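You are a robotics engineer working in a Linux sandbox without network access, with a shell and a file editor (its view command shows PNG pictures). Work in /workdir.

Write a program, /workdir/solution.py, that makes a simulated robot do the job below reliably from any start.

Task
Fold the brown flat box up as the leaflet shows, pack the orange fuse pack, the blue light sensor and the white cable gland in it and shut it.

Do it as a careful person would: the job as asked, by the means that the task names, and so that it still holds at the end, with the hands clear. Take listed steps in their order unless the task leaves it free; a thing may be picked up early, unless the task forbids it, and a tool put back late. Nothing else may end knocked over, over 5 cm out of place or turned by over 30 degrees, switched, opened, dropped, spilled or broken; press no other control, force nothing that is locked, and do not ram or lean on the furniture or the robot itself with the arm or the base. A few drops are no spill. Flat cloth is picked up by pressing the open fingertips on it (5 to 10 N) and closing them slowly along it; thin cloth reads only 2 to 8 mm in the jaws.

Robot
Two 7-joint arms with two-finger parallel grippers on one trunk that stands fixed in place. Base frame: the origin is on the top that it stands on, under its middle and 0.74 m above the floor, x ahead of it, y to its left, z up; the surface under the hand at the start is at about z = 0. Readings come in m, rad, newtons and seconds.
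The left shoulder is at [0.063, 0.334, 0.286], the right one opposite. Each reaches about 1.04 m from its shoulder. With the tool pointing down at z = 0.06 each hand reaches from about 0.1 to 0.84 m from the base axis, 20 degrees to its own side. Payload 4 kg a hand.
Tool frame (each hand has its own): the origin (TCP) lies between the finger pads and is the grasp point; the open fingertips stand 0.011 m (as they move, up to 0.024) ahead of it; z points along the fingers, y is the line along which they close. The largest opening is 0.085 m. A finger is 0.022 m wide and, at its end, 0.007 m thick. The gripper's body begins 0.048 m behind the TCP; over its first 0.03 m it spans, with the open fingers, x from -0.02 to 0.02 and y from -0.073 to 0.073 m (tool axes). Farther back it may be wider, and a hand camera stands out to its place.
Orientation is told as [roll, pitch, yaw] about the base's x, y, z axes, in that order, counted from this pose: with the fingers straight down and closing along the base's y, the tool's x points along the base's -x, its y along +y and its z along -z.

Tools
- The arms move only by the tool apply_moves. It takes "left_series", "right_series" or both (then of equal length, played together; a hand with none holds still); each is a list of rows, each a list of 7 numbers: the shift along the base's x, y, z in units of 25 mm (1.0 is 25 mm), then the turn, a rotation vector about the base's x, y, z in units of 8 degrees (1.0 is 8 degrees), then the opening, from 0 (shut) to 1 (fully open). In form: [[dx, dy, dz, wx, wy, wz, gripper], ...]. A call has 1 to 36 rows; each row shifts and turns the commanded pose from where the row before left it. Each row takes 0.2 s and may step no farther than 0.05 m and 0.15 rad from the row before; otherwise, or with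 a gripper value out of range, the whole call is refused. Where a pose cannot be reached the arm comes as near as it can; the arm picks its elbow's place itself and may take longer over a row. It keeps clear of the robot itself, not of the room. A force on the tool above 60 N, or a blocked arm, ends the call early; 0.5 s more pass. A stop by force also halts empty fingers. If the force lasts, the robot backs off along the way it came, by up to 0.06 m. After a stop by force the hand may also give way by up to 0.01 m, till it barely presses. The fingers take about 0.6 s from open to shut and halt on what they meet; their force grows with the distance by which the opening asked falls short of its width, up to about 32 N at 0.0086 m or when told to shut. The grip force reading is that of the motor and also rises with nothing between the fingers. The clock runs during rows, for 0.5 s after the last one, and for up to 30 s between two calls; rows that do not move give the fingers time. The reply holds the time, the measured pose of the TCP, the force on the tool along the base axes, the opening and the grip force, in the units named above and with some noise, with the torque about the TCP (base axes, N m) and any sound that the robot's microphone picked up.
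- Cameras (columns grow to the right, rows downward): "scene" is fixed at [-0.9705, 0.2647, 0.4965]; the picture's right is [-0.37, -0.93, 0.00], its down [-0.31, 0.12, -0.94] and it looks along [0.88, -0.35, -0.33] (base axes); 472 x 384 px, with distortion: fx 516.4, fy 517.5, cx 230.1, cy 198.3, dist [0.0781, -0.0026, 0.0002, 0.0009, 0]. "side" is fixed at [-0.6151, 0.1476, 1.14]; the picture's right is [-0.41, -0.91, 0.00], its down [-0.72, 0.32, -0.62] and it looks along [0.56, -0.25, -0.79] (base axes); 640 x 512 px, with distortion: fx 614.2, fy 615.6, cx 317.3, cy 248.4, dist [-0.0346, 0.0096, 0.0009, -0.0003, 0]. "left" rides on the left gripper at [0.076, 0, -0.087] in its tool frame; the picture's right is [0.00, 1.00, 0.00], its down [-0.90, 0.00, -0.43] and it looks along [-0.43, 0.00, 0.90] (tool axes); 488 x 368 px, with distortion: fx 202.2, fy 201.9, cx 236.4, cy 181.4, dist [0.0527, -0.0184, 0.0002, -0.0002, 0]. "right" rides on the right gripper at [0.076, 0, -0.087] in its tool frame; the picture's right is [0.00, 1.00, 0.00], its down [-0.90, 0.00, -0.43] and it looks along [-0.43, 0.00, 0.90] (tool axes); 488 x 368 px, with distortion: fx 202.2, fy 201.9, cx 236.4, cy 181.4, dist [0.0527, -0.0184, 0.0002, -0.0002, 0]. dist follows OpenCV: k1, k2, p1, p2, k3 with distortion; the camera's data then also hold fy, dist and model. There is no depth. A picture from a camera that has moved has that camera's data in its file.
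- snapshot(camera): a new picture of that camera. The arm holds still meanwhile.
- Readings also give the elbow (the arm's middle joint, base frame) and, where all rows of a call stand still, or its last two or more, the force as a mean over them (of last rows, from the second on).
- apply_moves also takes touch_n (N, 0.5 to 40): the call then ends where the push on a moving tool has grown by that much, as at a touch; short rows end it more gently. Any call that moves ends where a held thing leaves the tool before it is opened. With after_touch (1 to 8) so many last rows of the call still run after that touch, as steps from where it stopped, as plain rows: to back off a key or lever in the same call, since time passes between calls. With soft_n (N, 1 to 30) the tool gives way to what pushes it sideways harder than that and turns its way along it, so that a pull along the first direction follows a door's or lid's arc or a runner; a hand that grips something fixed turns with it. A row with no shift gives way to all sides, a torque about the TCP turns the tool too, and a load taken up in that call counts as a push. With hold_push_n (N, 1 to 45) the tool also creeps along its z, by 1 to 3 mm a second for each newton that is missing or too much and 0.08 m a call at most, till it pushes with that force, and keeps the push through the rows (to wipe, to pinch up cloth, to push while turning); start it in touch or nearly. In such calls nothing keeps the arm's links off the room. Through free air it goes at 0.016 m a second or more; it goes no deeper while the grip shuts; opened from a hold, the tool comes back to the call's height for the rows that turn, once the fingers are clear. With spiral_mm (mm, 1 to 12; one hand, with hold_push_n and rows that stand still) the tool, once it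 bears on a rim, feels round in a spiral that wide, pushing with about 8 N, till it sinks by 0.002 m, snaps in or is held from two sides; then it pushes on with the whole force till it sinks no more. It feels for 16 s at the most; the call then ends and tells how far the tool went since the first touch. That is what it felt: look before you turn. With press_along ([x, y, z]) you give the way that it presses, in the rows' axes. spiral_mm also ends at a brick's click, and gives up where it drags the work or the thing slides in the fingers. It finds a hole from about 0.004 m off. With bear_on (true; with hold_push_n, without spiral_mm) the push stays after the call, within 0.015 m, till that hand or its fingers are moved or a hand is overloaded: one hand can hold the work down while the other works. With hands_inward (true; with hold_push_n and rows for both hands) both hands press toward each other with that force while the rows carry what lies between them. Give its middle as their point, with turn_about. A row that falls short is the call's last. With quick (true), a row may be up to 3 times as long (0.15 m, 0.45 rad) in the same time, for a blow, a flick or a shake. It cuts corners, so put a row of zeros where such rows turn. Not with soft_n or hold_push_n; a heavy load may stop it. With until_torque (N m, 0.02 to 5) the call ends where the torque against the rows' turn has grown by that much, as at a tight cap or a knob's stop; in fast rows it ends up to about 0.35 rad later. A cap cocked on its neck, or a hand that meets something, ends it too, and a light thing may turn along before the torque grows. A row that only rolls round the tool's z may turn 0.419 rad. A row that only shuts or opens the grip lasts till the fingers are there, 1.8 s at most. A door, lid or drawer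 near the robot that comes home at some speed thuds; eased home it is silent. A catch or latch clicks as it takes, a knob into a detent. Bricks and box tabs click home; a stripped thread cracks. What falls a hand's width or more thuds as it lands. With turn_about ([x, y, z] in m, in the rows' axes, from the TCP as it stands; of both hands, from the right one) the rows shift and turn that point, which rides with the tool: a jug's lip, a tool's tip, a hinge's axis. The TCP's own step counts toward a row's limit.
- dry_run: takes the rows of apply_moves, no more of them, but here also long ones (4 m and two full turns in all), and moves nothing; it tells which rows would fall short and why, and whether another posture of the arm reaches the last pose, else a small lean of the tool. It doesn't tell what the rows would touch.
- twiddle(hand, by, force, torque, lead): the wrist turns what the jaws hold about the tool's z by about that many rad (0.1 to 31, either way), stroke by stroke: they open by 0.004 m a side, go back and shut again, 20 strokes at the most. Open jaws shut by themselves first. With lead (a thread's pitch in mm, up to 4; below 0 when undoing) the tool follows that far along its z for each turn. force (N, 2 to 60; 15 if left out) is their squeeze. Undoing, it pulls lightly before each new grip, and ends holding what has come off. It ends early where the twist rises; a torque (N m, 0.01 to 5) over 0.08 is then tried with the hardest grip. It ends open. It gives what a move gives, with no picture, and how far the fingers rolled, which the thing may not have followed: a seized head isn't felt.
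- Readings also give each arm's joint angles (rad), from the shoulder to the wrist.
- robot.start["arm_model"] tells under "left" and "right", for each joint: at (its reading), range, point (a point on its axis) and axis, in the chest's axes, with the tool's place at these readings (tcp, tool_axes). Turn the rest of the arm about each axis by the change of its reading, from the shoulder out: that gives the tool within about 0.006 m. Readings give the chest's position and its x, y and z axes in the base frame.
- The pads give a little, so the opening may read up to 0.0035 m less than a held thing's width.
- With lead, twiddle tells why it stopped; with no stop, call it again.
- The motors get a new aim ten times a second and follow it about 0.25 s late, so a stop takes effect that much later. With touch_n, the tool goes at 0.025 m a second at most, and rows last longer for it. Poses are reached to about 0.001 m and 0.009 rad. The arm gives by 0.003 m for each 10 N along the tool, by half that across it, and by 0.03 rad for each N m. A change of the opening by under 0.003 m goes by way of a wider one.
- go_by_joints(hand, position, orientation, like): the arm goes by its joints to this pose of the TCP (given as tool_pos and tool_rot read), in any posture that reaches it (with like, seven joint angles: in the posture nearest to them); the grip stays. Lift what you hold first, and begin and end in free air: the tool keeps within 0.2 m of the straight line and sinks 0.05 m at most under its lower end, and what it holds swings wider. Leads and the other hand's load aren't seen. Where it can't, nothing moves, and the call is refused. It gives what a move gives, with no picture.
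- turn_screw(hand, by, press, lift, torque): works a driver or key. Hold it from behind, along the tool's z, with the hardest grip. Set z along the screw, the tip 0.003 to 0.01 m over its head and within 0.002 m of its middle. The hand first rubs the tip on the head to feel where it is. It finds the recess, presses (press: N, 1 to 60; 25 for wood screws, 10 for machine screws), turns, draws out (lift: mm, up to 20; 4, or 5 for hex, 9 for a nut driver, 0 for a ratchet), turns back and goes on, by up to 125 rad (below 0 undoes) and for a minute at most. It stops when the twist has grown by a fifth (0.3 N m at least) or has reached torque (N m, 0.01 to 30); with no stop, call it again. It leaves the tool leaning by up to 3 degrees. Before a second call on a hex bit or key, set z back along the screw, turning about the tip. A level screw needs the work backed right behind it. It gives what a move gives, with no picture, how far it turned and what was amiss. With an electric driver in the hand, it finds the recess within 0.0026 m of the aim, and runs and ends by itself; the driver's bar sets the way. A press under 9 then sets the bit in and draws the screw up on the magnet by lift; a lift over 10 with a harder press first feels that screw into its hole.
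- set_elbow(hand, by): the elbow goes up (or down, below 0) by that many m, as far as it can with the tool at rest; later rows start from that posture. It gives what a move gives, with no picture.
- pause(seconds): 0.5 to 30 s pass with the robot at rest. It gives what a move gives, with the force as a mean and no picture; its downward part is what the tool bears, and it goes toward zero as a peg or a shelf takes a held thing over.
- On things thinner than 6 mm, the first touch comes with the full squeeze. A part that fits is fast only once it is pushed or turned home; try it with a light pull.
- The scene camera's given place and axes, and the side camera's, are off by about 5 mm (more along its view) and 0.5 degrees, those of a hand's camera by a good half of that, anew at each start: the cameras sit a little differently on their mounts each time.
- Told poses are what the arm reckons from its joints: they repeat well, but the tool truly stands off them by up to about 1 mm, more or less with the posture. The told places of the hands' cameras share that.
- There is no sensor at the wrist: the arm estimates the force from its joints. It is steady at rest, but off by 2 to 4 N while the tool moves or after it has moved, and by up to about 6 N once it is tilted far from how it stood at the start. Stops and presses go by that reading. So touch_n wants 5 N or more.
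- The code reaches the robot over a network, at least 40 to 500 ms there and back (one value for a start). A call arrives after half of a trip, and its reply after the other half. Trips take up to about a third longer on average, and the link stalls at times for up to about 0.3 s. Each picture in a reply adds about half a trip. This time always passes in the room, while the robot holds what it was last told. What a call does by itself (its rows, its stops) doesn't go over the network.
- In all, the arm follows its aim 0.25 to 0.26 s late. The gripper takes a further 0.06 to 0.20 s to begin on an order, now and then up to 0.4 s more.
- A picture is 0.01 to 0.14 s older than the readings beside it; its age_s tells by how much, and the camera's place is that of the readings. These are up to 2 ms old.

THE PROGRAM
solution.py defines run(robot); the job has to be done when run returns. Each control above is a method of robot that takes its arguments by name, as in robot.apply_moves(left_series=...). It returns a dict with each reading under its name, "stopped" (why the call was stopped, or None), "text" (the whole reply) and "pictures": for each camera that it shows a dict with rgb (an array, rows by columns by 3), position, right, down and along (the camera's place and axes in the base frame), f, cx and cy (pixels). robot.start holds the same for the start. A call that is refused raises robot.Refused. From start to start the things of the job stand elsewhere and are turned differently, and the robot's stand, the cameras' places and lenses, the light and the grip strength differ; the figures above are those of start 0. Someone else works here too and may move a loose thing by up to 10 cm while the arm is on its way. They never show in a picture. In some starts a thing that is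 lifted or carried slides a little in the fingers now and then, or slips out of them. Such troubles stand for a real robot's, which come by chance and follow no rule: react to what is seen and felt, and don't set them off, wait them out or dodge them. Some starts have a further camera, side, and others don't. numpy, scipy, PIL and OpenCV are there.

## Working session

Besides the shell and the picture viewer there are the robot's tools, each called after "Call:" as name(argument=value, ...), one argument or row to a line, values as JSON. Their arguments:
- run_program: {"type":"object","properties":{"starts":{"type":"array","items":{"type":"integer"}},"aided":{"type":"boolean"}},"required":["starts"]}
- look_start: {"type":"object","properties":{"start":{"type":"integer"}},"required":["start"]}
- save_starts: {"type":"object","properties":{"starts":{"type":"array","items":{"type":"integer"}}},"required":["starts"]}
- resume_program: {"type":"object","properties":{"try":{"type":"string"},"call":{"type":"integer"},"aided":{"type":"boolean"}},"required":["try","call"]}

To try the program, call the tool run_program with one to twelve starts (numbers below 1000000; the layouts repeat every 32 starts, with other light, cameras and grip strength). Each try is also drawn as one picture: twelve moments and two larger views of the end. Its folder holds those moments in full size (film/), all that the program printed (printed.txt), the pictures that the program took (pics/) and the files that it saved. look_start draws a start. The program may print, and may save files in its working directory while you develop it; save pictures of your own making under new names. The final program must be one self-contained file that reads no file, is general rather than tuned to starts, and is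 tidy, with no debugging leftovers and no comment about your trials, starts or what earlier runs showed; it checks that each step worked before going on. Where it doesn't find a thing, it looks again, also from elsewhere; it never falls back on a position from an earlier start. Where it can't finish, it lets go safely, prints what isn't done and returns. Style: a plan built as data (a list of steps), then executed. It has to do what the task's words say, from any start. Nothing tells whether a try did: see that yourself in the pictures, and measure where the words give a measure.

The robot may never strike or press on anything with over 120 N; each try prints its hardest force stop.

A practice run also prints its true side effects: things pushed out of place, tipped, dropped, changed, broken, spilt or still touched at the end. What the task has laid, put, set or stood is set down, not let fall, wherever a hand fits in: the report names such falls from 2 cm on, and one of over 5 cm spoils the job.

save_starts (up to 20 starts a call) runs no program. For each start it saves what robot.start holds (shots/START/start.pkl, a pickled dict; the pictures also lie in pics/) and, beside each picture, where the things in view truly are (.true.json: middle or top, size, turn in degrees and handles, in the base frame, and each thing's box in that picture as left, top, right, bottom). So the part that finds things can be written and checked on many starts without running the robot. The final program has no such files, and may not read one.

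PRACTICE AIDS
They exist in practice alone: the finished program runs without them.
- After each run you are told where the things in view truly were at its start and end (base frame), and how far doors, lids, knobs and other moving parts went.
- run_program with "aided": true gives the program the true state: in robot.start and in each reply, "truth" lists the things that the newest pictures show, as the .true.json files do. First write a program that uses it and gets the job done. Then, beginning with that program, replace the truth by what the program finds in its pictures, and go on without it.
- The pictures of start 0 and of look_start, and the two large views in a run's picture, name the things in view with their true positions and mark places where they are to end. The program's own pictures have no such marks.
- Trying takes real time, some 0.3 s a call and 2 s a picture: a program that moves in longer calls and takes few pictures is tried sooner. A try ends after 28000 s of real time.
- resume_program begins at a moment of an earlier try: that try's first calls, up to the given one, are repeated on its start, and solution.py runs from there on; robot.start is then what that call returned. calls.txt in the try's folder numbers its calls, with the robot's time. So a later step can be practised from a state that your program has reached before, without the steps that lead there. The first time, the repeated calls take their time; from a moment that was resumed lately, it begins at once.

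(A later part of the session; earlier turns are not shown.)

```bash
cd /workdir && cat src/7_steps.py
```

```text
# ---------------------------------------------------------------- ways of holding the hand

HOVER = 115
GRIP_HEIGHT = 4.5
SWAYS = (0, -12, 12, -25, 25)


def standing(*states):
    """Points of the card that is off the bench in any of these states."""
    points = np.vstack([card_points(angles) for angles in states])
    return points[points[:, 2] > 8]


def planar(root, out, camera, sway):
    """Poses in the upright plane along a level direction: how far out, how high, the outward tilt, the opening.

    With the camera in that plane, the point meant is on the fingertips' inward edge; else it is their middle.
    """
    upright, edge = turn(out, sway) @ facing(camera), -11 * (camera @ out) * X
    rise = abs(sin(sway)) * (7 if edge.any() else 11)

    def pose(r, z, tilt=0, opening=0):
        return tip_at(root + out * r + Z * (z + rise), lean(out, tilt) @ upright, opening, edge)

    return pose


def in_plane(root, out, cameras, sways=SWAYS, offsets=(0,)):
    return [Style(planar(root + offset * np.cross(Z, out), out, camera, sway), abs(sway) / 150 + abs(offset) / 300)
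            for camera in cameras for sway in sways for offset in offsets]


def span(inner, outer):
    """Plane coordinates that put the two open fingertips at two points of the plane."""
    (r0, z0), (r1, z1) = inner, outer
    return (r0 + r1) / 2, (z0 + z1) / 2, np.degrees(np.arctan2(z0 - z1, r1 - r0)), np.hypot(r1 - r0, z1 - z0)


def outer_tip(r, z, tilt, opening):
    """Plane coordinates that put the outer one of the open fingertips at a point."""
    return r - opening / 2 * cos(tilt), z + opening / 2 * sin(tilt), tilt, opening


def pressing(spot, spread, tilts):
    """Styles that set the shut fingertips on the card near a spot, the hand leaning any way."""
    def style(azimuth, tilt, roll):
        away = spin(azimuth) @ X
        axes = lean(away, tilt) @ facing(spin(azimuth + roll) @ X)
        point = spot + spread * away + Z * (CARD + np.abs(axes[2, :2]) @ (11, 7))
        return Style(lambda z, shift=ORIGIN: tip_at(point + Z * z + shift, axes), tilt / 250 + 0.03 * bool(roll))

    return [style(*option) for option in grid(np.arange(0, 360, 30), tilts, (0, 90, 180, 270))
            if option[1] or not option[2]]


@cache
def holding(y, spread_x, spread_y, *states):
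    """The role of holding the box down near a point of its middle line."""
    return Role(pressing(y * Y, np.array([spread_x, spread_y, 0]), (15, 27, 38)), [(HOVER,), (50,), (0,)],
                standing(*[dict(state) for state in states]), touching=0)


def hold_down(holder, newtons):
    holder.go((70,), speed=20)
    holder.feel((14,))
    holder.tare()
    holder.go((-2,), speed=5)
    holder.press(newtons)


def let_go(holder):
    holder.go((4,), speed=8)
    holder.go(holder.hover, speed=25)


# ---------------------------------------------------------------- moving the things

def lifting(part, ends, card):
    """The role of taking a part from one place to another; a height of None is just clear of the card."""
    width = part.size[1]

    def style(side, tilt, half_turn, bow):
        axes = lean(X, tilt) @ facing(side * X)
        twist = wrap(ends[1][2] - ends[0][2] + half_turn)

        def place(share):
            across = unit(np.cross(Z, ends[1] - ends[0]))
            return (between(ends[0], ends[1] + Z * (half_turn - twist), share) + share * twist * Z
                    + bow * sin(180 * share) * across)

        def pose(share, z, opening):
            if z is None:
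                near = [place(s)[:2] for s in np.clip(share + np.linspace(-1, 1, 7) / 6, 0, 1)]
                z = 18 + card[cdist(card[:, :2], near).min(1) < 62, 2].max(initial=16)
            return tip_at(Z * (z + 11 * abs(sin(tilt))), axes, width)._replace(opening=opening).at(place(share))

        return Style(pose, abs(tilt) / 100 + abs(bow) / 800 + abs(twist) / 1200)

    keys = [(0, HOVER, width + 24), (0, GRIP_HEIGHT, width + 24), *[(share, None, 0) for share in np.linspace(0, 1, 7)],
            (1, GRIP_HEIGHT + CARD, width + 14), (1, HOVER, width + 14)]
    options = grid((1, -1), (0, -15, 15, -30, 30), (0, 180), (0, -130, 130))
    return Role([style(*option) for option in options], keys, card[card[:, 2] > 8])


def holds(hand):
    return hand.arms.pose(hand.hand).opening > 10


def hold_fast(hand, path, speed):
    """Moves a hand that has to have something in its fingers before and after."""
    if holds(hand):
        hand.go(*path, speed=speed)
    if not holds(hand):
        raise Trouble("the fingers are empty")


def set_down(hand, share, level):
    """Sets what a lifting hand holds down on a level at one end of its way, and draws the hand clear."""
    low = GRIP_HEIGHT + level + 0.5
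    hold_fast(hand, [(share, None, 0), (share, low + 14, 0)], 10)
    hold_fast(hand, [(share, low, 0)], 4)
    hand.arms.carrying, opening = False, hand.arms.pose(hand.hand).opening + 14
    hand.go((share, low, opening))
    hand.go((share, 30, opening), speed=8)
    hand.go((share, HOVER, opening), speed=20)


def handles(job):
    """The walls that stand to be gripped, each with its outward direction and its distance from the middle."""
    walls = {"left side": (-X, 96.5), "right side": (X, 96.5), "front wall": (-Y, 78)}
    return {name: wall for name, wall in walls.items() if job.angles.get(name, 0) > 70}


def sliding(job, target):
    """The role that slides the box to a place: by a wall that stands, or with a fingertip on the flat blank."""
    goal = np.r_[to_local(job.place, target * [1, 1, 0])[:2], wrap(target[2] - job.place[2])]
    if not handles(job):
        stroke = unit(goal * [1, 1, 0]) * min(170, norm(goal[:2]) / 0.55)
        styles = [style for y in (0, 205) for style in pressing(y * Y - stroke / 4, 0, (0, 20, 35))]
        return Role(styles, [(HOVER,), (0,), (0, stroke / 2), (0, stroke), (HOVER, stroke)])

    def carried(style, slant):
        def pose(z, opening, share):
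            grip = style.pose(z * sin(slant), z * cos(slant), slant)
            return grip._replace(opening=opening).at(between(ORIGIN, goal, share))

        return Style(pose, style.cost)

    styles = [carried(style, 90 - job.angles[name]) for name, (out, r) in handles(job).items()
              for style in in_plane(out * r, out, (np.cross(Z, out), np.cross(out, Z)))]
    return Role(styles, [(HOVER, 36, 0), (22, 36, 0), (22, 0, 1 / 3), (22, 0, 2 / 3), (22, 30, 1), (HOVER, 30, 1)])


def drag_blank(job, target):
    """The flat blank follows a pressed fingertip about half the way, so it takes several strokes."""
    for _ in range(10):
        if norm((target - job.place)[:2]) < 15:
            return
        target = np.r_[target[:2], job.place[2]]
        role = sliding(job, target)
        finger, = job.begin([role], between(job.place, target, np.linspace(0, 1, 6)[:, None]))
        stroke = spin(job.place[2]) @ role.keys[-1][1]
        hold_down(finger, 10)
        job.arms.move({finger.hand: [job.arms.aim[finger.hand].shifted(stroke)]}, 9)
        finger.go((20, role.keys[-1][1]), role.keys[-1], speed=20)
        job.place = job.place + 0.55 * stroke
        if not job.glance([finger.hand]):
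            job.find_box()


def carry_box(job, target):
    start = job.place
    hand, = job.begin([sliding(job, target)], between(start, target, np.linspace(0, 1, 7)[:, None]))
    hand.go((70, 36, 0), speed=20)
    hand.feel((22, 36, 0))
    hand.go((22, 0, 0))
    hand.go(*[(22, 0, share) for share in np.linspace(0, 1, 9)[1:]], speed=14)
    hand.go((22, 30, 1))
    hand.go((HOVER, 30, 1), speed=15)
    job.place = job.place + target - start
    if not job.glance([hand.hand]):
        job.find_box()


# ---------------------------------------------------------------- folding

SIDES_UP = {"left side": 87, "right side": 87}
EARS_IN = {**SIDES_UP, **{f"{side} {end} ear": 84 for side in SIDES for end in ENDS}}
TRAY = {name: 90 for name in [*EARS_IN, "front wall", "wall top", "inner wall"]}
WINGS_UP = {**TRAY, "left wing": 96, "right wing": 96}
LID_READY = {**WINGS_UP, "flap": 60, "back wall": 37}


def frozen(angles):
    return tuple(angles.items())


def bear_on_edges(fingers, edges, newtons):
    """Sets fingertips on the bench outside edges of the card and pushes in with a force; gives how deep each aims."""
    start = max(edges) + 8
    together(fingers, [[(start, 70)]] * len(fingers), 20)
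    together(fingers, [[(start, 6)]] * len(fingers), **FEELING)
    for finger in fingers:
        finger.tare()
    outward = [finger.way((0, 0), (1, 0)) for finger in fingers]
    depths = np.full(len(fingers), 0.45 * newtons)
    together(fingers, [[(start, -2), (r, -2)] for r in edges - depths], 5)
    for _ in range(4):
        force = np.mean([finger.force() @ out for finger, out in zip(fingers, outward)])
        if force > 0.9 * newtons or depths.max() >= 1.3 * newtons:
            break
        gives = np.array([max(3, finger.give() @ out) for finger, out in zip(fingers, outward)])
        depths = np.minimum(depths + gives * (newtons / max(force, 0.4 * newtons) - 1), 1.3 * newtons)
        together(fingers, [[(r, -2)] for r in edges - depths], 4)
    return depths


def on_arc(width, depth, angle, newtons):
    """Where a fingertip aims that lifts a panel's edge to an angle and keeps pushing along the panel."""
    slant = max(0, angle - 10)
    return width * cos(angle) - depth * cos(slant), width * sin(angle) - 2 - 0.42 * newtons * sin(slant)


def prise_up(fingers, flat, width, newtons):
    """Starts flat panels folding by pushing on their edges and lifting, then gets the fingers under them.

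    A finger whose panel is up already only braces the box at that panel's foot.
    """
    if any(flat):
        depths = bear_on_edges(fingers, np.where(flat, width, CARD / 2), newtons)
        together(fingers, [[on_arc(width, depth, angle, newtons) if lies else (CARD / 2 - depth * (1 - angle / 40), -2)
                            for angle in range(5, 41, 5)] for lies, depth in zip(flat, depths)], 3)
        fingers[0].arms.pause(2)
        together(fingers, [[(width - 8, 27), (width + 9, 30)]] * len(fingers), 8)
    together(fingers, [[(width + 9, 30), (width + 9, 1), (width - 7, 1)]] * len(fingers), 8)


def crease(finger, width, angle, seconds):
    """Pushes a started panel upright and on to an angle, and holds it there for the crease to set."""
    rising = [(width * cos(a) - 7, 1 + width * (sin(a) - sin(15)) - max(0, a - 45) / 5.5) for a in (25, 35, 45, 60, 75, 90)]
    beyond = [((19 + a / 10) * cos(a), CARD / 2 + (19 + a / 10) * sin(a)) for a in (*range(120, angle - 5, 21), angle)]
    finger.go(*rising, *beyond, speed=6)
    finger.arms.pause(seconds)
    finger.go(*beyond[-2::-1], (-3, 31), (14, 30), speed=10)


@cache
def edge_roles(hinge, y, width, state):
    keys = [(width + 8, HOVER), (width + 8, -2), (-3, 2), (-30, 15), (20, HOVER)]
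    return tuple(Role(in_plane(np.array([sx * hinge, y, 0]), sx * X, (X, -X)), keys, standing(dict(state)))
                 for sx in SIDES.values())


def fold_pair(job, roles, panel, width, newtons, angle):
    """Folds two opposite panels up; the hands push against each other, so the blank stays where it is."""
    fingers = job.begin(roles)
    prise_up(fingers, [f"{side} {panel}" not in job.angles for side in SIDES], width, newtons)
    first, second = fingers
    crease(first, width, angle, 5)
    first.go((14, 2), (-3, 2), speed=10)
    crease(second, width, angle, 5)
    together(fingers, [[(25, 30), (25, HOVER)]] * 2, 20)


@cache
def ear_roles(side, end):
    """One hand holds the floor down; the other's fingertip circles the ear's hinge, then nudges the side upright."""
    sx, sy = SIDES[side], ENDS[end]

    def circling(axes, radius, climb, cost):
        def pose(angle, z=0, off_side=None):
            if off_side is not None:
                return tip_at((sx * (98 + np.abs(axes[0, :2]) @ (11, 7) + off_side), sy * 64, z), axes)
            r, height = radius - 6 * climb * np.clip(angle / 90, 0, 1), 14 + 22 * climb * np.clip(angle / 55, 0, 1)
            return tip_at((sx * (97 - r * sin(angle)), sy * (78 + r * cos(angle)), max(z, height)), axes)

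        return Style(pose, cost)

    styles = [circling(lean(sx * X, 6) @ lean(sy * Y, tilt) @ facing(camera), 42, 0, abs(tilt - 20) / 150)
              for tilt in (5, 14, 24, 34) for camera in (X, -X)]
    styles += [circling(lean(sx * X, 18) @ lean(-sy * Y, 27) @ facing(camera), 52, 1, 0.25) for camera in (Y, -Y)]
    others = [name for name in PANELS if name != f"{side} {end} ear"]
    card = np.vstack([card_points(state, others) for state in (SIDES_UP, EARS_IN)])
    return (holding(0, 35, 30, frozen(SIDES_UP), frozen(EARS_IN)),
            Role(styles, [(-50, HOVER), (-50,), (40,), (130,), (0, 36, 0), (0, HOVER, 15)], card[card[:, 2] > 8]))


def fold_ear(job, roles):
    holder, finger = job.begin(roles)
    hold_down(holder, 16)
    finger.go((-50, 70), speed=20)
    finger.feel((-50,))
    finger.go(*[(angle,) for angle in (-20, 0, 25, 45, 70, 90, 105, 120, 130)], speed=8)
    job.arms.pause(5)
    finger.go((100,), (70,), (35, 36), (0, 36), (-50, 36), (0, 36, 18), speed=18)
    finger.go((0, 36, -4), (0, 36, -4), (0, 36, -4), speed=6)
    finger.go((0, 36, 15), (0, HOVER, 15), speed=20)
    let_go(holder)


def inner_face(wall, bend, r):
    """In the front plane, the point r along the inner wall's outside; it is bent so far against the front wall."""
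    angles = wall + np.array([0, min(90, bend * (0.6 - max(0, bend - 120) / 600)), bend])
    lengths = np.array([51, 6.8, r])
    return 81.6 + lengths @ cos(angles) + 1.5 * sin(angles[2]), 1.5 + lengths @ sin(angles) - 1.5 * cos(angles[2])


CURL = [(*inner_face(wall, bend, 33), tilt) for wall, bend, tilt in
        ((10, 25, 45), (25, 45, 35), (35, 70, 20), (38, 100, 5), (36, 120, 0), (32, 138, 0))]
RAISE = [outer_tip(81.6 + 44 * cos(a) + 1.5 * sin(a), 1.5 + 44 * sin(a) - 1.5 * cos(a), 35, OPEN)
         for a in (25, 40, 55, 70, 80, 86)]
CATCH = [outer_tip(85, 46, 45, OPEN), outer_tip(82, 47, 45, 46)]
ROLL = [span(inner_face(90, bend, r), (81, z)) for bend, r, z in
        ((80, 39, 42), (95, 40, 38), (110, 41, 32), (125, 42, 24), (140, 42, 16))]


@cache
def front_roles(across):
    """One hand holds the floor down while the other works on the front wall, its fingers across or along it."""
    if across:
        keys = [outer_tip(170, HOVER, 35, OPEN), outer_tip(160, 7, 35, OPEN), *CATCH, ROLL[1],
                (78, 7, 0, 30), (78, HOVER, 0, 30)]
        worker = Role(in_plane(ORIGIN, -Y, (X, -X), (0, -10, 10, -20, 20)), keys)
    else:
        keys = [(197, HOVER), (197, -2), (140, 48), (190, 17, 45), CURL[2], CURL[-1], (180, HOVER)]
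        worker = Role(in_plane(ORIGIN, -Y, (Y, -Y)), keys, standing(EARS_IN))
    return holding(25, 25, 15, frozen(EARS_IN)), worker


def curl_front(job, roles):
    """Lifts the front strip by its edge, then creases the wall top so that the inner wall will roll in."""
    holder, finger = job.begin(roles)
    hold_down(holder, 32)
    wall, bend = (job.measured.get(name, 0) for name in ("front wall", "wall top"))
    edge, height = inner_face(wall, bend, 49.1)
    depth, = bear_on_edges([finger], np.array([edge]), 19)
    arc = [on_arc(55.9, depth, angle, 19) for angle in range(5, 76, 5)]
    finger.go(*[(132.6 + r, max(-2, z - max(0, height))) for r, z in arc if 132.6 + r < edge - depth], speed=3)
    job.arms.pause(4)
    finger.go((150, 62), (200, 62), speed=10)
    finger.go((200, 30, 45), (190, 17, 45), speed=20)
    finger.go(*CURL, speed=4.5)
    job.arms.pause(5)
    finger.go(inner_face(32, 100, 33), inner_face(25, 70, 38), (175, 85), (180, HOVER), speed=10)
    let_go(holder)


def lock_front(job, roles):
    """The outer finger raises the front wall, the inner one rolls the inner wall down; a press sets the tabs."""
    holder, hand = job.begin(roles)
    hold_down(holder, 27)
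    hand.feel(outer_tip(170, 30, 35, OPEN))
    hand.go(outer_tip(160, 7, 35, OPEN), outer_tip(130, 7, 35, OPEN), *RAISE, CATCH[0])
    hand.tare()
    for coordinates in (CATCH[1], *ROLL):
        hand.go(coordinates)
        if norm(hand.force()) > 42 or job.arms.pose(hand.hand).opening > coordinates[3] + 9:
            raise Trouble("the inner wall jams")
    for r, opening in ((81, 36), (81, 28), (81, 20), (81, 12), (79, 0)):
        hand.go(outer_tip(r, 7, 0, opening))
    job.arms.pause(2)
    hand.go((78, 7, 0, 28))
    hand.go((78, 72, 0, 28), speed=15)
    hand.go((78, 72))
    hand.tare()
    hand.go((78, 50), speed=5)
    hand.press(32)
    job.arms.pause(1)
    hand.go((78, 60), (78, HOVER), speed=15)
    let_go(holder)


@cache
def flap_roles():
    keys = [(52, HOVER), (52, -2), (-16, 28), (30, HOVER)]
    return (holding(200, 15, 15, frozen(WINGS_UP)),
            Role(in_plane(285.2 * Y, Y, (Y, -Y), offsets=(0, -30, 30)), keys, standing(WINGS_UP)))


def fold_flap(job, roles):
    """The flap is left well short of square: its spring is what keeps the lid shut."""
    holder, finger = job.begin(roles)
    hold_down(holder, 32)
    prise_up([finger], ["flap" not in job.angles], 43.8, 19)
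    crease(finger, 43.8, 122, 4)
    finger.go((30, HOVER), speed=20)
    let_go(holder)


@cache
def back_wall_roles():
    """A grip on the front wall that tips the tray over the back wall's crease, drawing it forward as it goes."""
    hinge = np.array([0, 81.6, CARD / 2])

    def tipping(style, draw):
        def pose(z, opening, angle=0, lift=0):
            grip, R = style.pose(0, z), turn(X, -angle)
            return Pose(hinge + R @ (grip.point - hinge) - Y * draw * min(1, angle / 40) + Z * lift, R @ grip.axes, opening)

        return Style(pose, style.cost)

    styles = [tipping(style, draw) for style in in_plane(-78 * Y, -Y, (X, -X), SWAYS + (-35, 35)) for draw in (0, 75, 150)]
    return Role(styles, [(HOVER, 28), (14, 28), (14, 0, 20), (14, 0, 40), (14, 0, 66), (14, 0, 92)]),


def fold_back_wall(job, roles):
    hand, = job.begin(roles)
    hand.go((70, 28), speed=20)
    hand.feel((14, 28))
    hand.go((14, 0))
    angles = (5, 10, 15, 20, 30, 40, 50, 60, 70, 80, 92)
    hand.go(*[(14, 0, angle, -2) for angle in angles], speed=18)
    job.arms.pause(5)
    hand.go(*[(14, 0, angle, 1) for angle in angles[-2::-1]], (14, 0), speed=22)
    hand.go((14, 28))
    hand.go((HOVER, 28), speed=15)


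# ---------------------------------------------------------------- packing and shutting

def packing_roles(job, name):
    """What packing asks of the box's place: a hand that can pick the part up has to reach the part's slot."""
    slot = np.array(PARTS[name].slot, float)
    role = lifting(PARTS[name], [slot, slot], card_points(LID_READY))
    pick = lifting(PARTS[name], [job.parts[name]] * 2, np.zeros((0, 3)))
    role.hands = [hand for hand in HANDS if job.room.rough_ease(pick, hand, ORIGIN[None]).max() > 0.1]
    return role,


def pack(job, _, name):
    """Sets a part down in its slot, and looks whether it lies in the box."""
    slot = np.array(PARTS[name].slot, float)
    hand = job.shift_part(name, lambda: to_world(job.place, slot[None] * [1, 1, 0])[0] + Z * (job.place[2] + slot[2]), True)
    if not job.note_parts([job.view(hand)], [name], 40):
        job.find_again(name)


def on_lid(angle, r):
    """In the back plane, the point r along the lid's outside when it stands so far open."""
    return 81.6 - r * cos(angle) + 1.5 * sin(angle), 52.5 + r * sin(angle) + 1.5 * cos(angle)


SWING = [(81.6 + r * cos(a), r * sin(a) - 3, 25) for a, r in ((40, 192), (48, 190), (60, 185), (75, 180), (90, 175),
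                                                              (100, 172), (108, 168), (116, 163), (124, 157), (132, 151))]


@cache
def shutting_roles():
    rear = [(290, 215, 25), (290, 100, 25), SWING[2], SWING[-1], span(on_lid(30, 62), (84, 38)),
            span(on_lid(-6, 62), (84, 28)), span(on_lid(40, 62), (110, 70))]
    front = [(125, HOVER, 30, OPEN), (84, 38, 30, OPEN), (125, 110, 40, OPEN), (58, 75, 40, OPEN)]
    return (Role(in_plane(ORIGIN, Y, (X, -X)), rear), Role(in_plane(ORIGIN, -Y, (-Y,), (0, -8, 8)), front))


def shut_lid(job, roles):
    """The rear hand swings the lid over and presses it home; the front one stops the box, then tucks the flap in."""
    rear, front = job.begin(roles)
    front.feel((100, 38, 30, OPEN))
    front.go((84, 38, 30, OPEN))
    rear.go((290, 100, 25), (255, 105, 25), *SWING, speed=12)
    near, far = np.array(on_lid(30, 62)), np.array(on_lid(30, 110))
    rear.go(span(far, far + (4, -3)), span(far, far + (57, -40)), span(near, near + (62, -42)), span(near, (84, 38)), speed=8)
    front.go((125, 50, 40, OPEN), (125, 110, 40, OPEN), speed=20)
    rear.go(span(on_lid(22, 62), (84, 36)), speed=8)
    front.go(*[(r, z, 40, OPEN) for r, z in ((88, 100), (76, 90), (68, 80), (58, 75))], speed=8)
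    together([rear, front], [[span(on_lid(angle, 62), (84, z)) for angle, z in ((16, 34), (10, 32), (4, 30))],
                             [(r, z, 40, OPEN) for r, z in ((59, 74), (66, 70), (72, 67))]], 4)
    front.go((100, 80, 40, OPEN), speed=8)
    rear.go(span(on_lid(-6, 62), (84, 28)), speed=6)
    job.arms.pause(3)
    rear.go(span(on_lid(3, 62), (88, 32)), span(on_lid(40, 62), (110, 70)), span((30, 170), (100, 140)), speed=10)
    front.go((140, HOVER + 20, 40, OPEN), speed=20)
```

```bash
cd /workdir && cat src/1_geometry.py src/2_arms.py
```

```text
"""Folds the flat box, packs the fuse pack, the light sensor and the cable gland into it and shuts it.

Lengths are in mm, angles in degrees, joint angles in rad. A "place" is (x, y, yaw) on the bench.
The box frame has its origin under the middle of the floor, the front wall at -y and the lid at +y.
The job is the list PLAN at the end of this file.
"""
import itertools
import re
from contextlib import suppress
from functools import cache, partial
from typing import Callable, NamedTuple

import cv2
import numpy as np
from scipy.spatial import cKDTree
from scipy.spatial.distance import cdist
from scipy.spatial.transform import Rotation

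X, Y, Z = np.eye(3)
ORIGIN = np.zeros(3)


class Trouble(Exception):
    """A step could not be done as planned."""


class Refusal(Trouble):
    """The robot would not do a call, and nothing has moved."""


# ---------------------------------------------------------------- geometry

def sin(angle):
    return np.sin(np.radians(angle))


def cos(angle):
    return np.cos(np.radians(angle))


def norm(v):
    return np.linalg.norm(v, axis=-1)


def unit(v):
    v = np.asarray(v, float)
    return v / np.maximum(norm(v), 1e-9)[..., None]


def wrap(angle):
    return (angle + 180) % 360 - 180


def grid(*axes):
    """All combinations of the values on the axes, one to a row."""
    return np.stack(np.meshgrid(*axes, indexing="ij"), -1).reshape(-1, len(axes)).astype(float)


def turn(axis, angle):
    return cv2.Rodrigues(unit(axis) * np.radians(angle))[0]


def about(axis, rad):
    """Rotations about the y (1) or z (2) axis, for an array of angles."""
    i, j = (axis + 1) % 3, (axis + 2) % 3
    R = np.zeros(np.shape(rad) + (3, 3))
    R[..., axis, axis] = 1
    R[..., i, i] = R[..., j, j] = np.cos(rad)
    R[..., j, i] = np.sin(rad)
    R[..., i, j] = -R[..., j, i]
    return R


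def spin(yaw):
    return about(2, np.radians(yaw))


def flipped(R):
    return np.swapaxes(R, -1, -2)


def rotvec(R):
    return Rotation.from_matrix(R.reshape(-1, 3, 3)).as_rotvec().reshape(R.shape[:-1])


def to_world(place, points):
    """Points (n, 3) of a frame that stands at a place (3) or at many places (..., 3)."""
    place = np.asarray(place, float)
    return points @ spin(-place[..., 2]) + (place * [1, 1, 0])[..., None, :]


def to_local(place, points):
    place = np.asarray(place, float)
    return (points - place * [1, 1, 0]) @ spin(place[2])


def rim(corners, step):
    """Points along the edges of a closed polygon, each with its edge's direction."""
    points, ways = [], []
    for a, b in zip(corners, np.roll(corners, -1, 0)):
        n = max(1, int(norm(b - a) / step))
        points.append(a + np.outer((np.arange(n) + 0.5) / n, b - a))
        ways.append(np.tile(unit(b - a), (n, 1)))
    return np.vstack(points), np.vstack(ways)


def between(start, end, share):
    """The place a share of the way from one place to another, turning the short way round."""
    return start + np.concatenate([(end - start)[..., :2], wrap(end - start)[..., 2:]], -1) * share


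class Balls(NamedTuple):
    """Bodies made of balls: centres (..., n, 3) and radii (n)."""
    centres: np.ndarray
    radii: np.ndarray

    def gap(self, other):
        """The least gap between each of these bodies and one other body."""
        gaps = cdist(self.centres.reshape(-1, 3), other.centres) - other.radii
        return (gaps.min(1, initial=np.inf).reshape(self.centres.shape[:-1]) - self.radii).min(-1)


def joined(bodies):
    return Balls(np.concatenate([b.centres for b in bodies], -2), np.concatenate([b.radii for b in bodies]))


def dots(points, radius=0.0):
    return Balls(np.reshape(points, (-1, 3)), np.full(np.size(points) // 3, radius))


# ---------------------------------------------------------------- the things

CARD = 3.0
WALL_TOP = 54.0
BENCH_HALF = np.array([650.0, 360.0])
LEAFLET_FACE = np.array([[-210, -96.5, 0], [210, -96.5, 0], [210, 56, 265], [-210, 56, 265]])
LEAFLET = np.vstack([LEAFLET_FACE, [[-210, 96.5, 0], [210, 96.5, 0]]])


class Part(NamedTuple):
    """A thing to pack: its length, width and height as it lies, and its place in the box."""
    size: tuple
    slot: tuple


PARTS = {"orange fuse pack": Part((62, 38, 17), (-42, -2, 0)), "blue light sensor": Part((50, 36, 18), (42, -2, 0)),
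         "white cable gland": Part((38, 21, 20), (0, 41, 90))}


class Panel:
    """A convex piece of the blank, hinged to its parent along its first edge."""

    def __init__(self, parent, outline):
        corners = np.c_[np.array(outline, float), np.full(len(outline), CARD / 2)]
        self.parent, self.corners = parent, corners
        winding = np.sign(np.cross(corners[1] - corners[0], corners[2] - corners[1])[2])
        edges = unit(np.roll(corners, -1, 0) - corners) * winding
        self.axis = edges[0]
        self.normals = np.vstack([np.cross(edges, Z), Z, -Z])
        self.offsets = np.r_[(self.normals[:-2] * corners).sum(1), CARD, 0]
        self.rim, ways = rim(corners, 7)
        self.outward = np.cross(ways * winding, Z)
        self.on_hinge = np.abs((self.rim - corners[0]) @ self.normals[0]) < 0.1
        low, high = corners.min(0), corners.max(0)
        inner = grid(np.arange(low[0] + 11, high[0], 22), np.arange(low[1] + 11, high[1], 22), [CARD / 2])
        self.inner = inner[(inner @ self.normals.T < self.offsets).all(1)]


def blank():
    def strip(parent, half, start, end):
        return Panel(parent, [(-half, start), (half, start), (half, end), (-half, end)])

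    panels = {
        "floor": strip(None, 96.5, -81.6, 81.6),
        "front wall": strip("floor", 98, -81.6, -132.6),
        "wall top": strip("front wall", 97, -132.6, -139.4),
        "inner wall": strip("wall top", 93, -139.4, -188.5),
        "back wall": strip("floor", 98, 81.6, 132.4),
        "lid": strip("back wall", 92.2, 132.4, 285.2),
        "flap": Panel("lid", [(-88, 285.2), (88, 285.2), (76, 329), (-76, 329)]),
    }
    wing = np.array([(92.2, 279), (92.2, 137), (108, 144), (121, 155), (131, 169), (136, 185), (136, 261)])
    ear = np.array([(99.5, 78.2), (146, 78.2), (146, 117.2), (136, 136.7), (99.5, 136.7)])
    side = np.array([(96.5, -78.2), (96.5, 78.2), (148, 78.2), (148, -78.2)])
    for name, sx in SIDES.items():
        panels[f"{name} side"] = Panel("floor", side * [sx, 1])
        panels[f"{name} wing"] = Panel("lid", wing * [sx, 1])
        for end, sy in ENDS.items():
            panels[f"{name} {end} ear"] = Panel(f"{name} side", ear * [sx, sy])
    return panels


SIDES = {"left": -1, "right": 1}
ENDS = {"front": -1, "back": 1}
PANELS = blank()


def fold(angles, place=(0, 0, 0)):
    """For each panel the rotation and shift that take its flat points to where they are."""
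    frames = {"floor": (spin(place[2]), np.array([place[0], place[1], 0.0]))}
    for name, panel in PANELS.items():
        if panel.parent:
            R, t = frames[panel.parent]
            if angles.get(name):
                Q = turn(panel.axis, angles[name])
                R, t = R @ Q, t + R @ (panel.corners[0] - Q @ panel.corners[0])
            frames[name] = R, t
    return frames


def card_points(angles, names=PANELS):
    """Points all over the named panels, in the box frame."""
    frames = fold(angles)
    return np.vstack([np.vstack([PANELS[n].rim[::2], PANELS[n].corners, PANELS[n].inner]) @ frames[n][0].T
                      + frames[n][1] for n in names])


def branch(name):
    """A panel and all that hang on it."""
    return [name] + [n for child, panel in PANELS.items() if panel.parent == name for n in branch(child)]


def cast(origin, rays, frames, names=PANELS):
    """The number of the first panel that each ray meets (-1 for none) and how far away it is."""
    label, depth = np.full(len(rays), -1), np.full(len(rays), np.inf)
    for i, (name, panel) in enumerate(PANELS.items()):
        if name in names:
            R, t = frames[name]
            slope = (panel.normals @ R.T) @ rays.T
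            slope[np.abs(slope) < 1e-9] = 1e-9
            reach = (panel.offsets - panel.normals @ R.T @ (origin - t))[:, None] / slope
            enter = np.where(slope < 0, reach, 0).max(0)
            hit = (enter < np.where(slope > 0, reach, np.inf).min(0)) & (enter < depth)
            label[hit], depth[hit] = i, enter[hit]
    return label, depth


# ---------------------------------------------------------------- the arms

HANDS = ("left", "right")
OTHER = {"left": "right", "right": "left"}
UPPER_ARM, FOREARM, WRIST_TO_TCP = 420.8, 314.4, 309.5
SHOULDER = {"left": np.array([60, 330, 285.8]), "right": np.array([60, -330, 285.8])}
JOINT_SIGN = {"left": np.array([-1, 1, 1, 1, 1, 1, 1]), "right": np.array([1, 1, -1, 1, -1, 1, -1])}
JOINT_LOW = np.array([-3.054, -2.199, -3.054, 0.035, -3.054, -2.042, -3.054])
JOINT_HIGH = np.array([3.054, 2.199, 3.054, 2.531, 3.054, 2.042, 3.054])
FLANGE = np.diag([-1.0, -1, 1])
TOOL_DOWN = np.diag([-1.0, 1, -1])
OPEN = 85.0
CAMERA_AT = np.array([76.0, 0, -87])
POSTS = [(np.array(a, float), np.array(b, float), radius) for a, b, radius in [
    ((0, 0, 0), (0, 0, 40), 50), ((-85, 0, 90), (30, 0, 90), 36), ((0, 0, 100), (-190, 0, 820), 24),
    ((-190, -40, 860), (-190, 40, 860), 110), *[(top * [1, 1, 0], top, 56) for top in SHOULDER.values()]]]


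class Pose(NamedTuple):
    """Where the TCP is, the tool's axes, and the opening."""
    point: np.ndarray
    axes: np.ndarray
    opening: float

    def at(self, place):
        return Pose(to_world(place, self.point[None])[0], spin(place[2]) @ self.axes, self.opening)

    def shifted(self, by):
        return self._replace(point=self.point + by)


def tip_ahead(opening):
    """How far the fingertips stand ahead of the TCP."""
    return np.sqrt(57.5 ** 2 - (37 - (OPEN - opening) / 2) ** 2) - 33


def tip_at(point, axes, opening=0.0, offset=(0, 0, 0)):
    """The pose that puts the middle of the fingertips, or a tool point that far from it, at a point."""
    return Pose(np.asarray(point, float) - axes @ (offset + Z * tip_ahead(opening)), axes, float(opening))


def tip_of(pose, offset=(0, 0, 0)):
    return pose.point + pose.axes @ (offset + Z * tip_ahead(pose.opening))


def facing(camera):
    """Tool axes with the fingers straight down and the camera on the given side."""
    camera = unit(camera)
    return np.array([camera, np.cross(-Z, camera), -Z]).T


def lean(toward, angle):
    """The rotation that tips an upright hand's wrist toward a level direction."""
    return turn(np.cross(Z, toward), angle)


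def hand_balls(opening):
    """Balls (x, y, z, radius) in the tool frame that hold the hand; the first four are the pads."""
    half, tip = opening / 2, tip_ahead(opening)
    fingers = [(half + 2, tip - 9, 10), (half + 3, tip - 26, 11), (half * 0.8 + 14, tip - 48, 16),
               (half * 0.45 + 28, -40, 17), (half * 0.2 + 44, -60, 19), (28, -66, 22)]
    balls = [(0, side * y, z, r) for y, z, r in fingers for side in (-1, 1)]
    balls += [(0, 0, -62, 20), (0, 0, -108, 42), (0, 0, -145, 43), (84, 0, -100, 25), (56, 0, -108, 18),
              (-40, 0, -102, 23), (62, -25, -165, 25), (62, 25, -165, 25), (0, 0, -195, 45), (0, 0, -250, 47)]
    return np.array(balls, float)


def links(hand, q):
    """Elbow, wrist, TCP, tool axes and the joints' axes for joint angles (..., 7)."""
    angles = q * JOINT_SIGN[hand]
    R, axes, ahead = np.eye(3), [], []
    for i in range(7):
        R = R @ about(2 - i % 2, angles[..., i])
        axes.append(R[..., 2 - i % 2] * JOINT_SIGN[hand][i])
        ahead.append(R[..., 2])
    elbow = SHOULDER[hand] + UPPER_ARM * ahead[1]
    wrist = elbow + FOREARM * ahead[3]
    return elbow, wrist, wrist + WRIST_TO_TCP * ahead[5], R @ FLANGE, np.stack(axes, -2)


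def elbow_for(hand, wrist, swing):
    """The elbow for a wrist point, swung by so many degrees from its highest place."""
    reach = np.clip(norm(wrist - SHOULDER[hand]), 110, UPPER_ARM + FOREARM - 0.01)[..., None]
    way = unit(wrist - SHOULDER[hand])
    along = (UPPER_ARM ** 2 - FOREARM ** 2 + reach ** 2) / (2 * reach)
    up = unit(Z - way * way[..., 2:])
    swing = np.asarray(swing, float)[..., None]
    out = cos(swing) * up + sin(swing) * np.cross(way, up)
    return SHOULDER[hand] + along * way + np.sqrt(np.maximum(UPPER_ARM ** 2 - along ** 2, 0)) * out


def postures(hand, points, axes, swing, flip):
    """Joint angles that reach poses, each with its swing of the elbow and its way of bending the wrist."""
    wrist = points - WRIST_TO_TCP * axes[..., 2]
    elbow = elbow_for(hand, wrist, swing)

    def aim(v, sign=1):
        return np.arctan2(sign * v[:, 1], sign * v[:, 0]), sign * np.arccos(np.clip(v[:, 2], -1, 1))

    t1, t2 = aim(unit(elbow - SHOULDER[hand]))
    R = about(2, t1) @ about(1, t2)
    t3, t4 = aim(np.einsum("nji,nj->ni", R, unit(wrist - elbow)))
    rest = flipped(R @ about(2, t3) @ about(1, t4)) @ axes @ FLANGE
    t5, t6 = aim(rest[..., 2], flip)
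    t7 = np.arctan2(flip * rest[:, 2, 1], -flip * rest[:, 2, 0])
    return np.stack([t1, t2, t3, t4, t5, t6, t7], -1) * JOINT_SIGN[hand]


def follow(hand, q, points, axes, share):
    """Joint angles after a share of the way to poses; the arm turns its joints as little as it can."""
    elbow, wrist, tcp, now, spins = links(hand, q)
    pivots = np.stack([np.broadcast_to(SHOULDER[hand], elbow.shape)] * 3 + [elbow] + [wrist] * 3, -2)
    effect = np.concatenate([np.cross(spins, tcp[..., None, :] - pivots) / 1000, spins], -1)
    miss = np.concatenate([(points - tcp) / 1000, rotvec(axes @ flipped(now))], -1)
    return q + share * (effect @ np.linalg.solve(flipped(effect) @ effect + 1e-5 * np.eye(6), miss[..., None]))[..., 0]


def arm_balls(hand, elbow, wrist):
    """Balls along the upper arm (the first four) and the forearm."""
    upper = SHOULDER[hand] + (elbow - SHOULDER[hand])[..., None, :] * np.linspace(0.25, 1, 4)[:, None]
    fore = elbow[..., None, :] + (wrist - elbow)[..., None, :] * np.linspace(0.25, 1, 4)[:, None]
    return np.concatenate([upper, fore], -2), np.array([52, 48, 54, 60, 50, 44, 48, 54.0])


def body_balls(hand, q, opening):
    """The balls that hold the hand and the arm, for joint angles (..., 7)."""
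    elbow, wrist, tcp, axes, _ = links(hand, q)
    balls = hand_balls(opening)
    centres, radii = arm_balls(hand, elbow, wrist)
    palm = tcp[..., None, :] + balls[:, :3] @ flipped(axes)
    return Balls(np.concatenate([palm, centres], -2), np.r_[balls[:, 3], radii])
```

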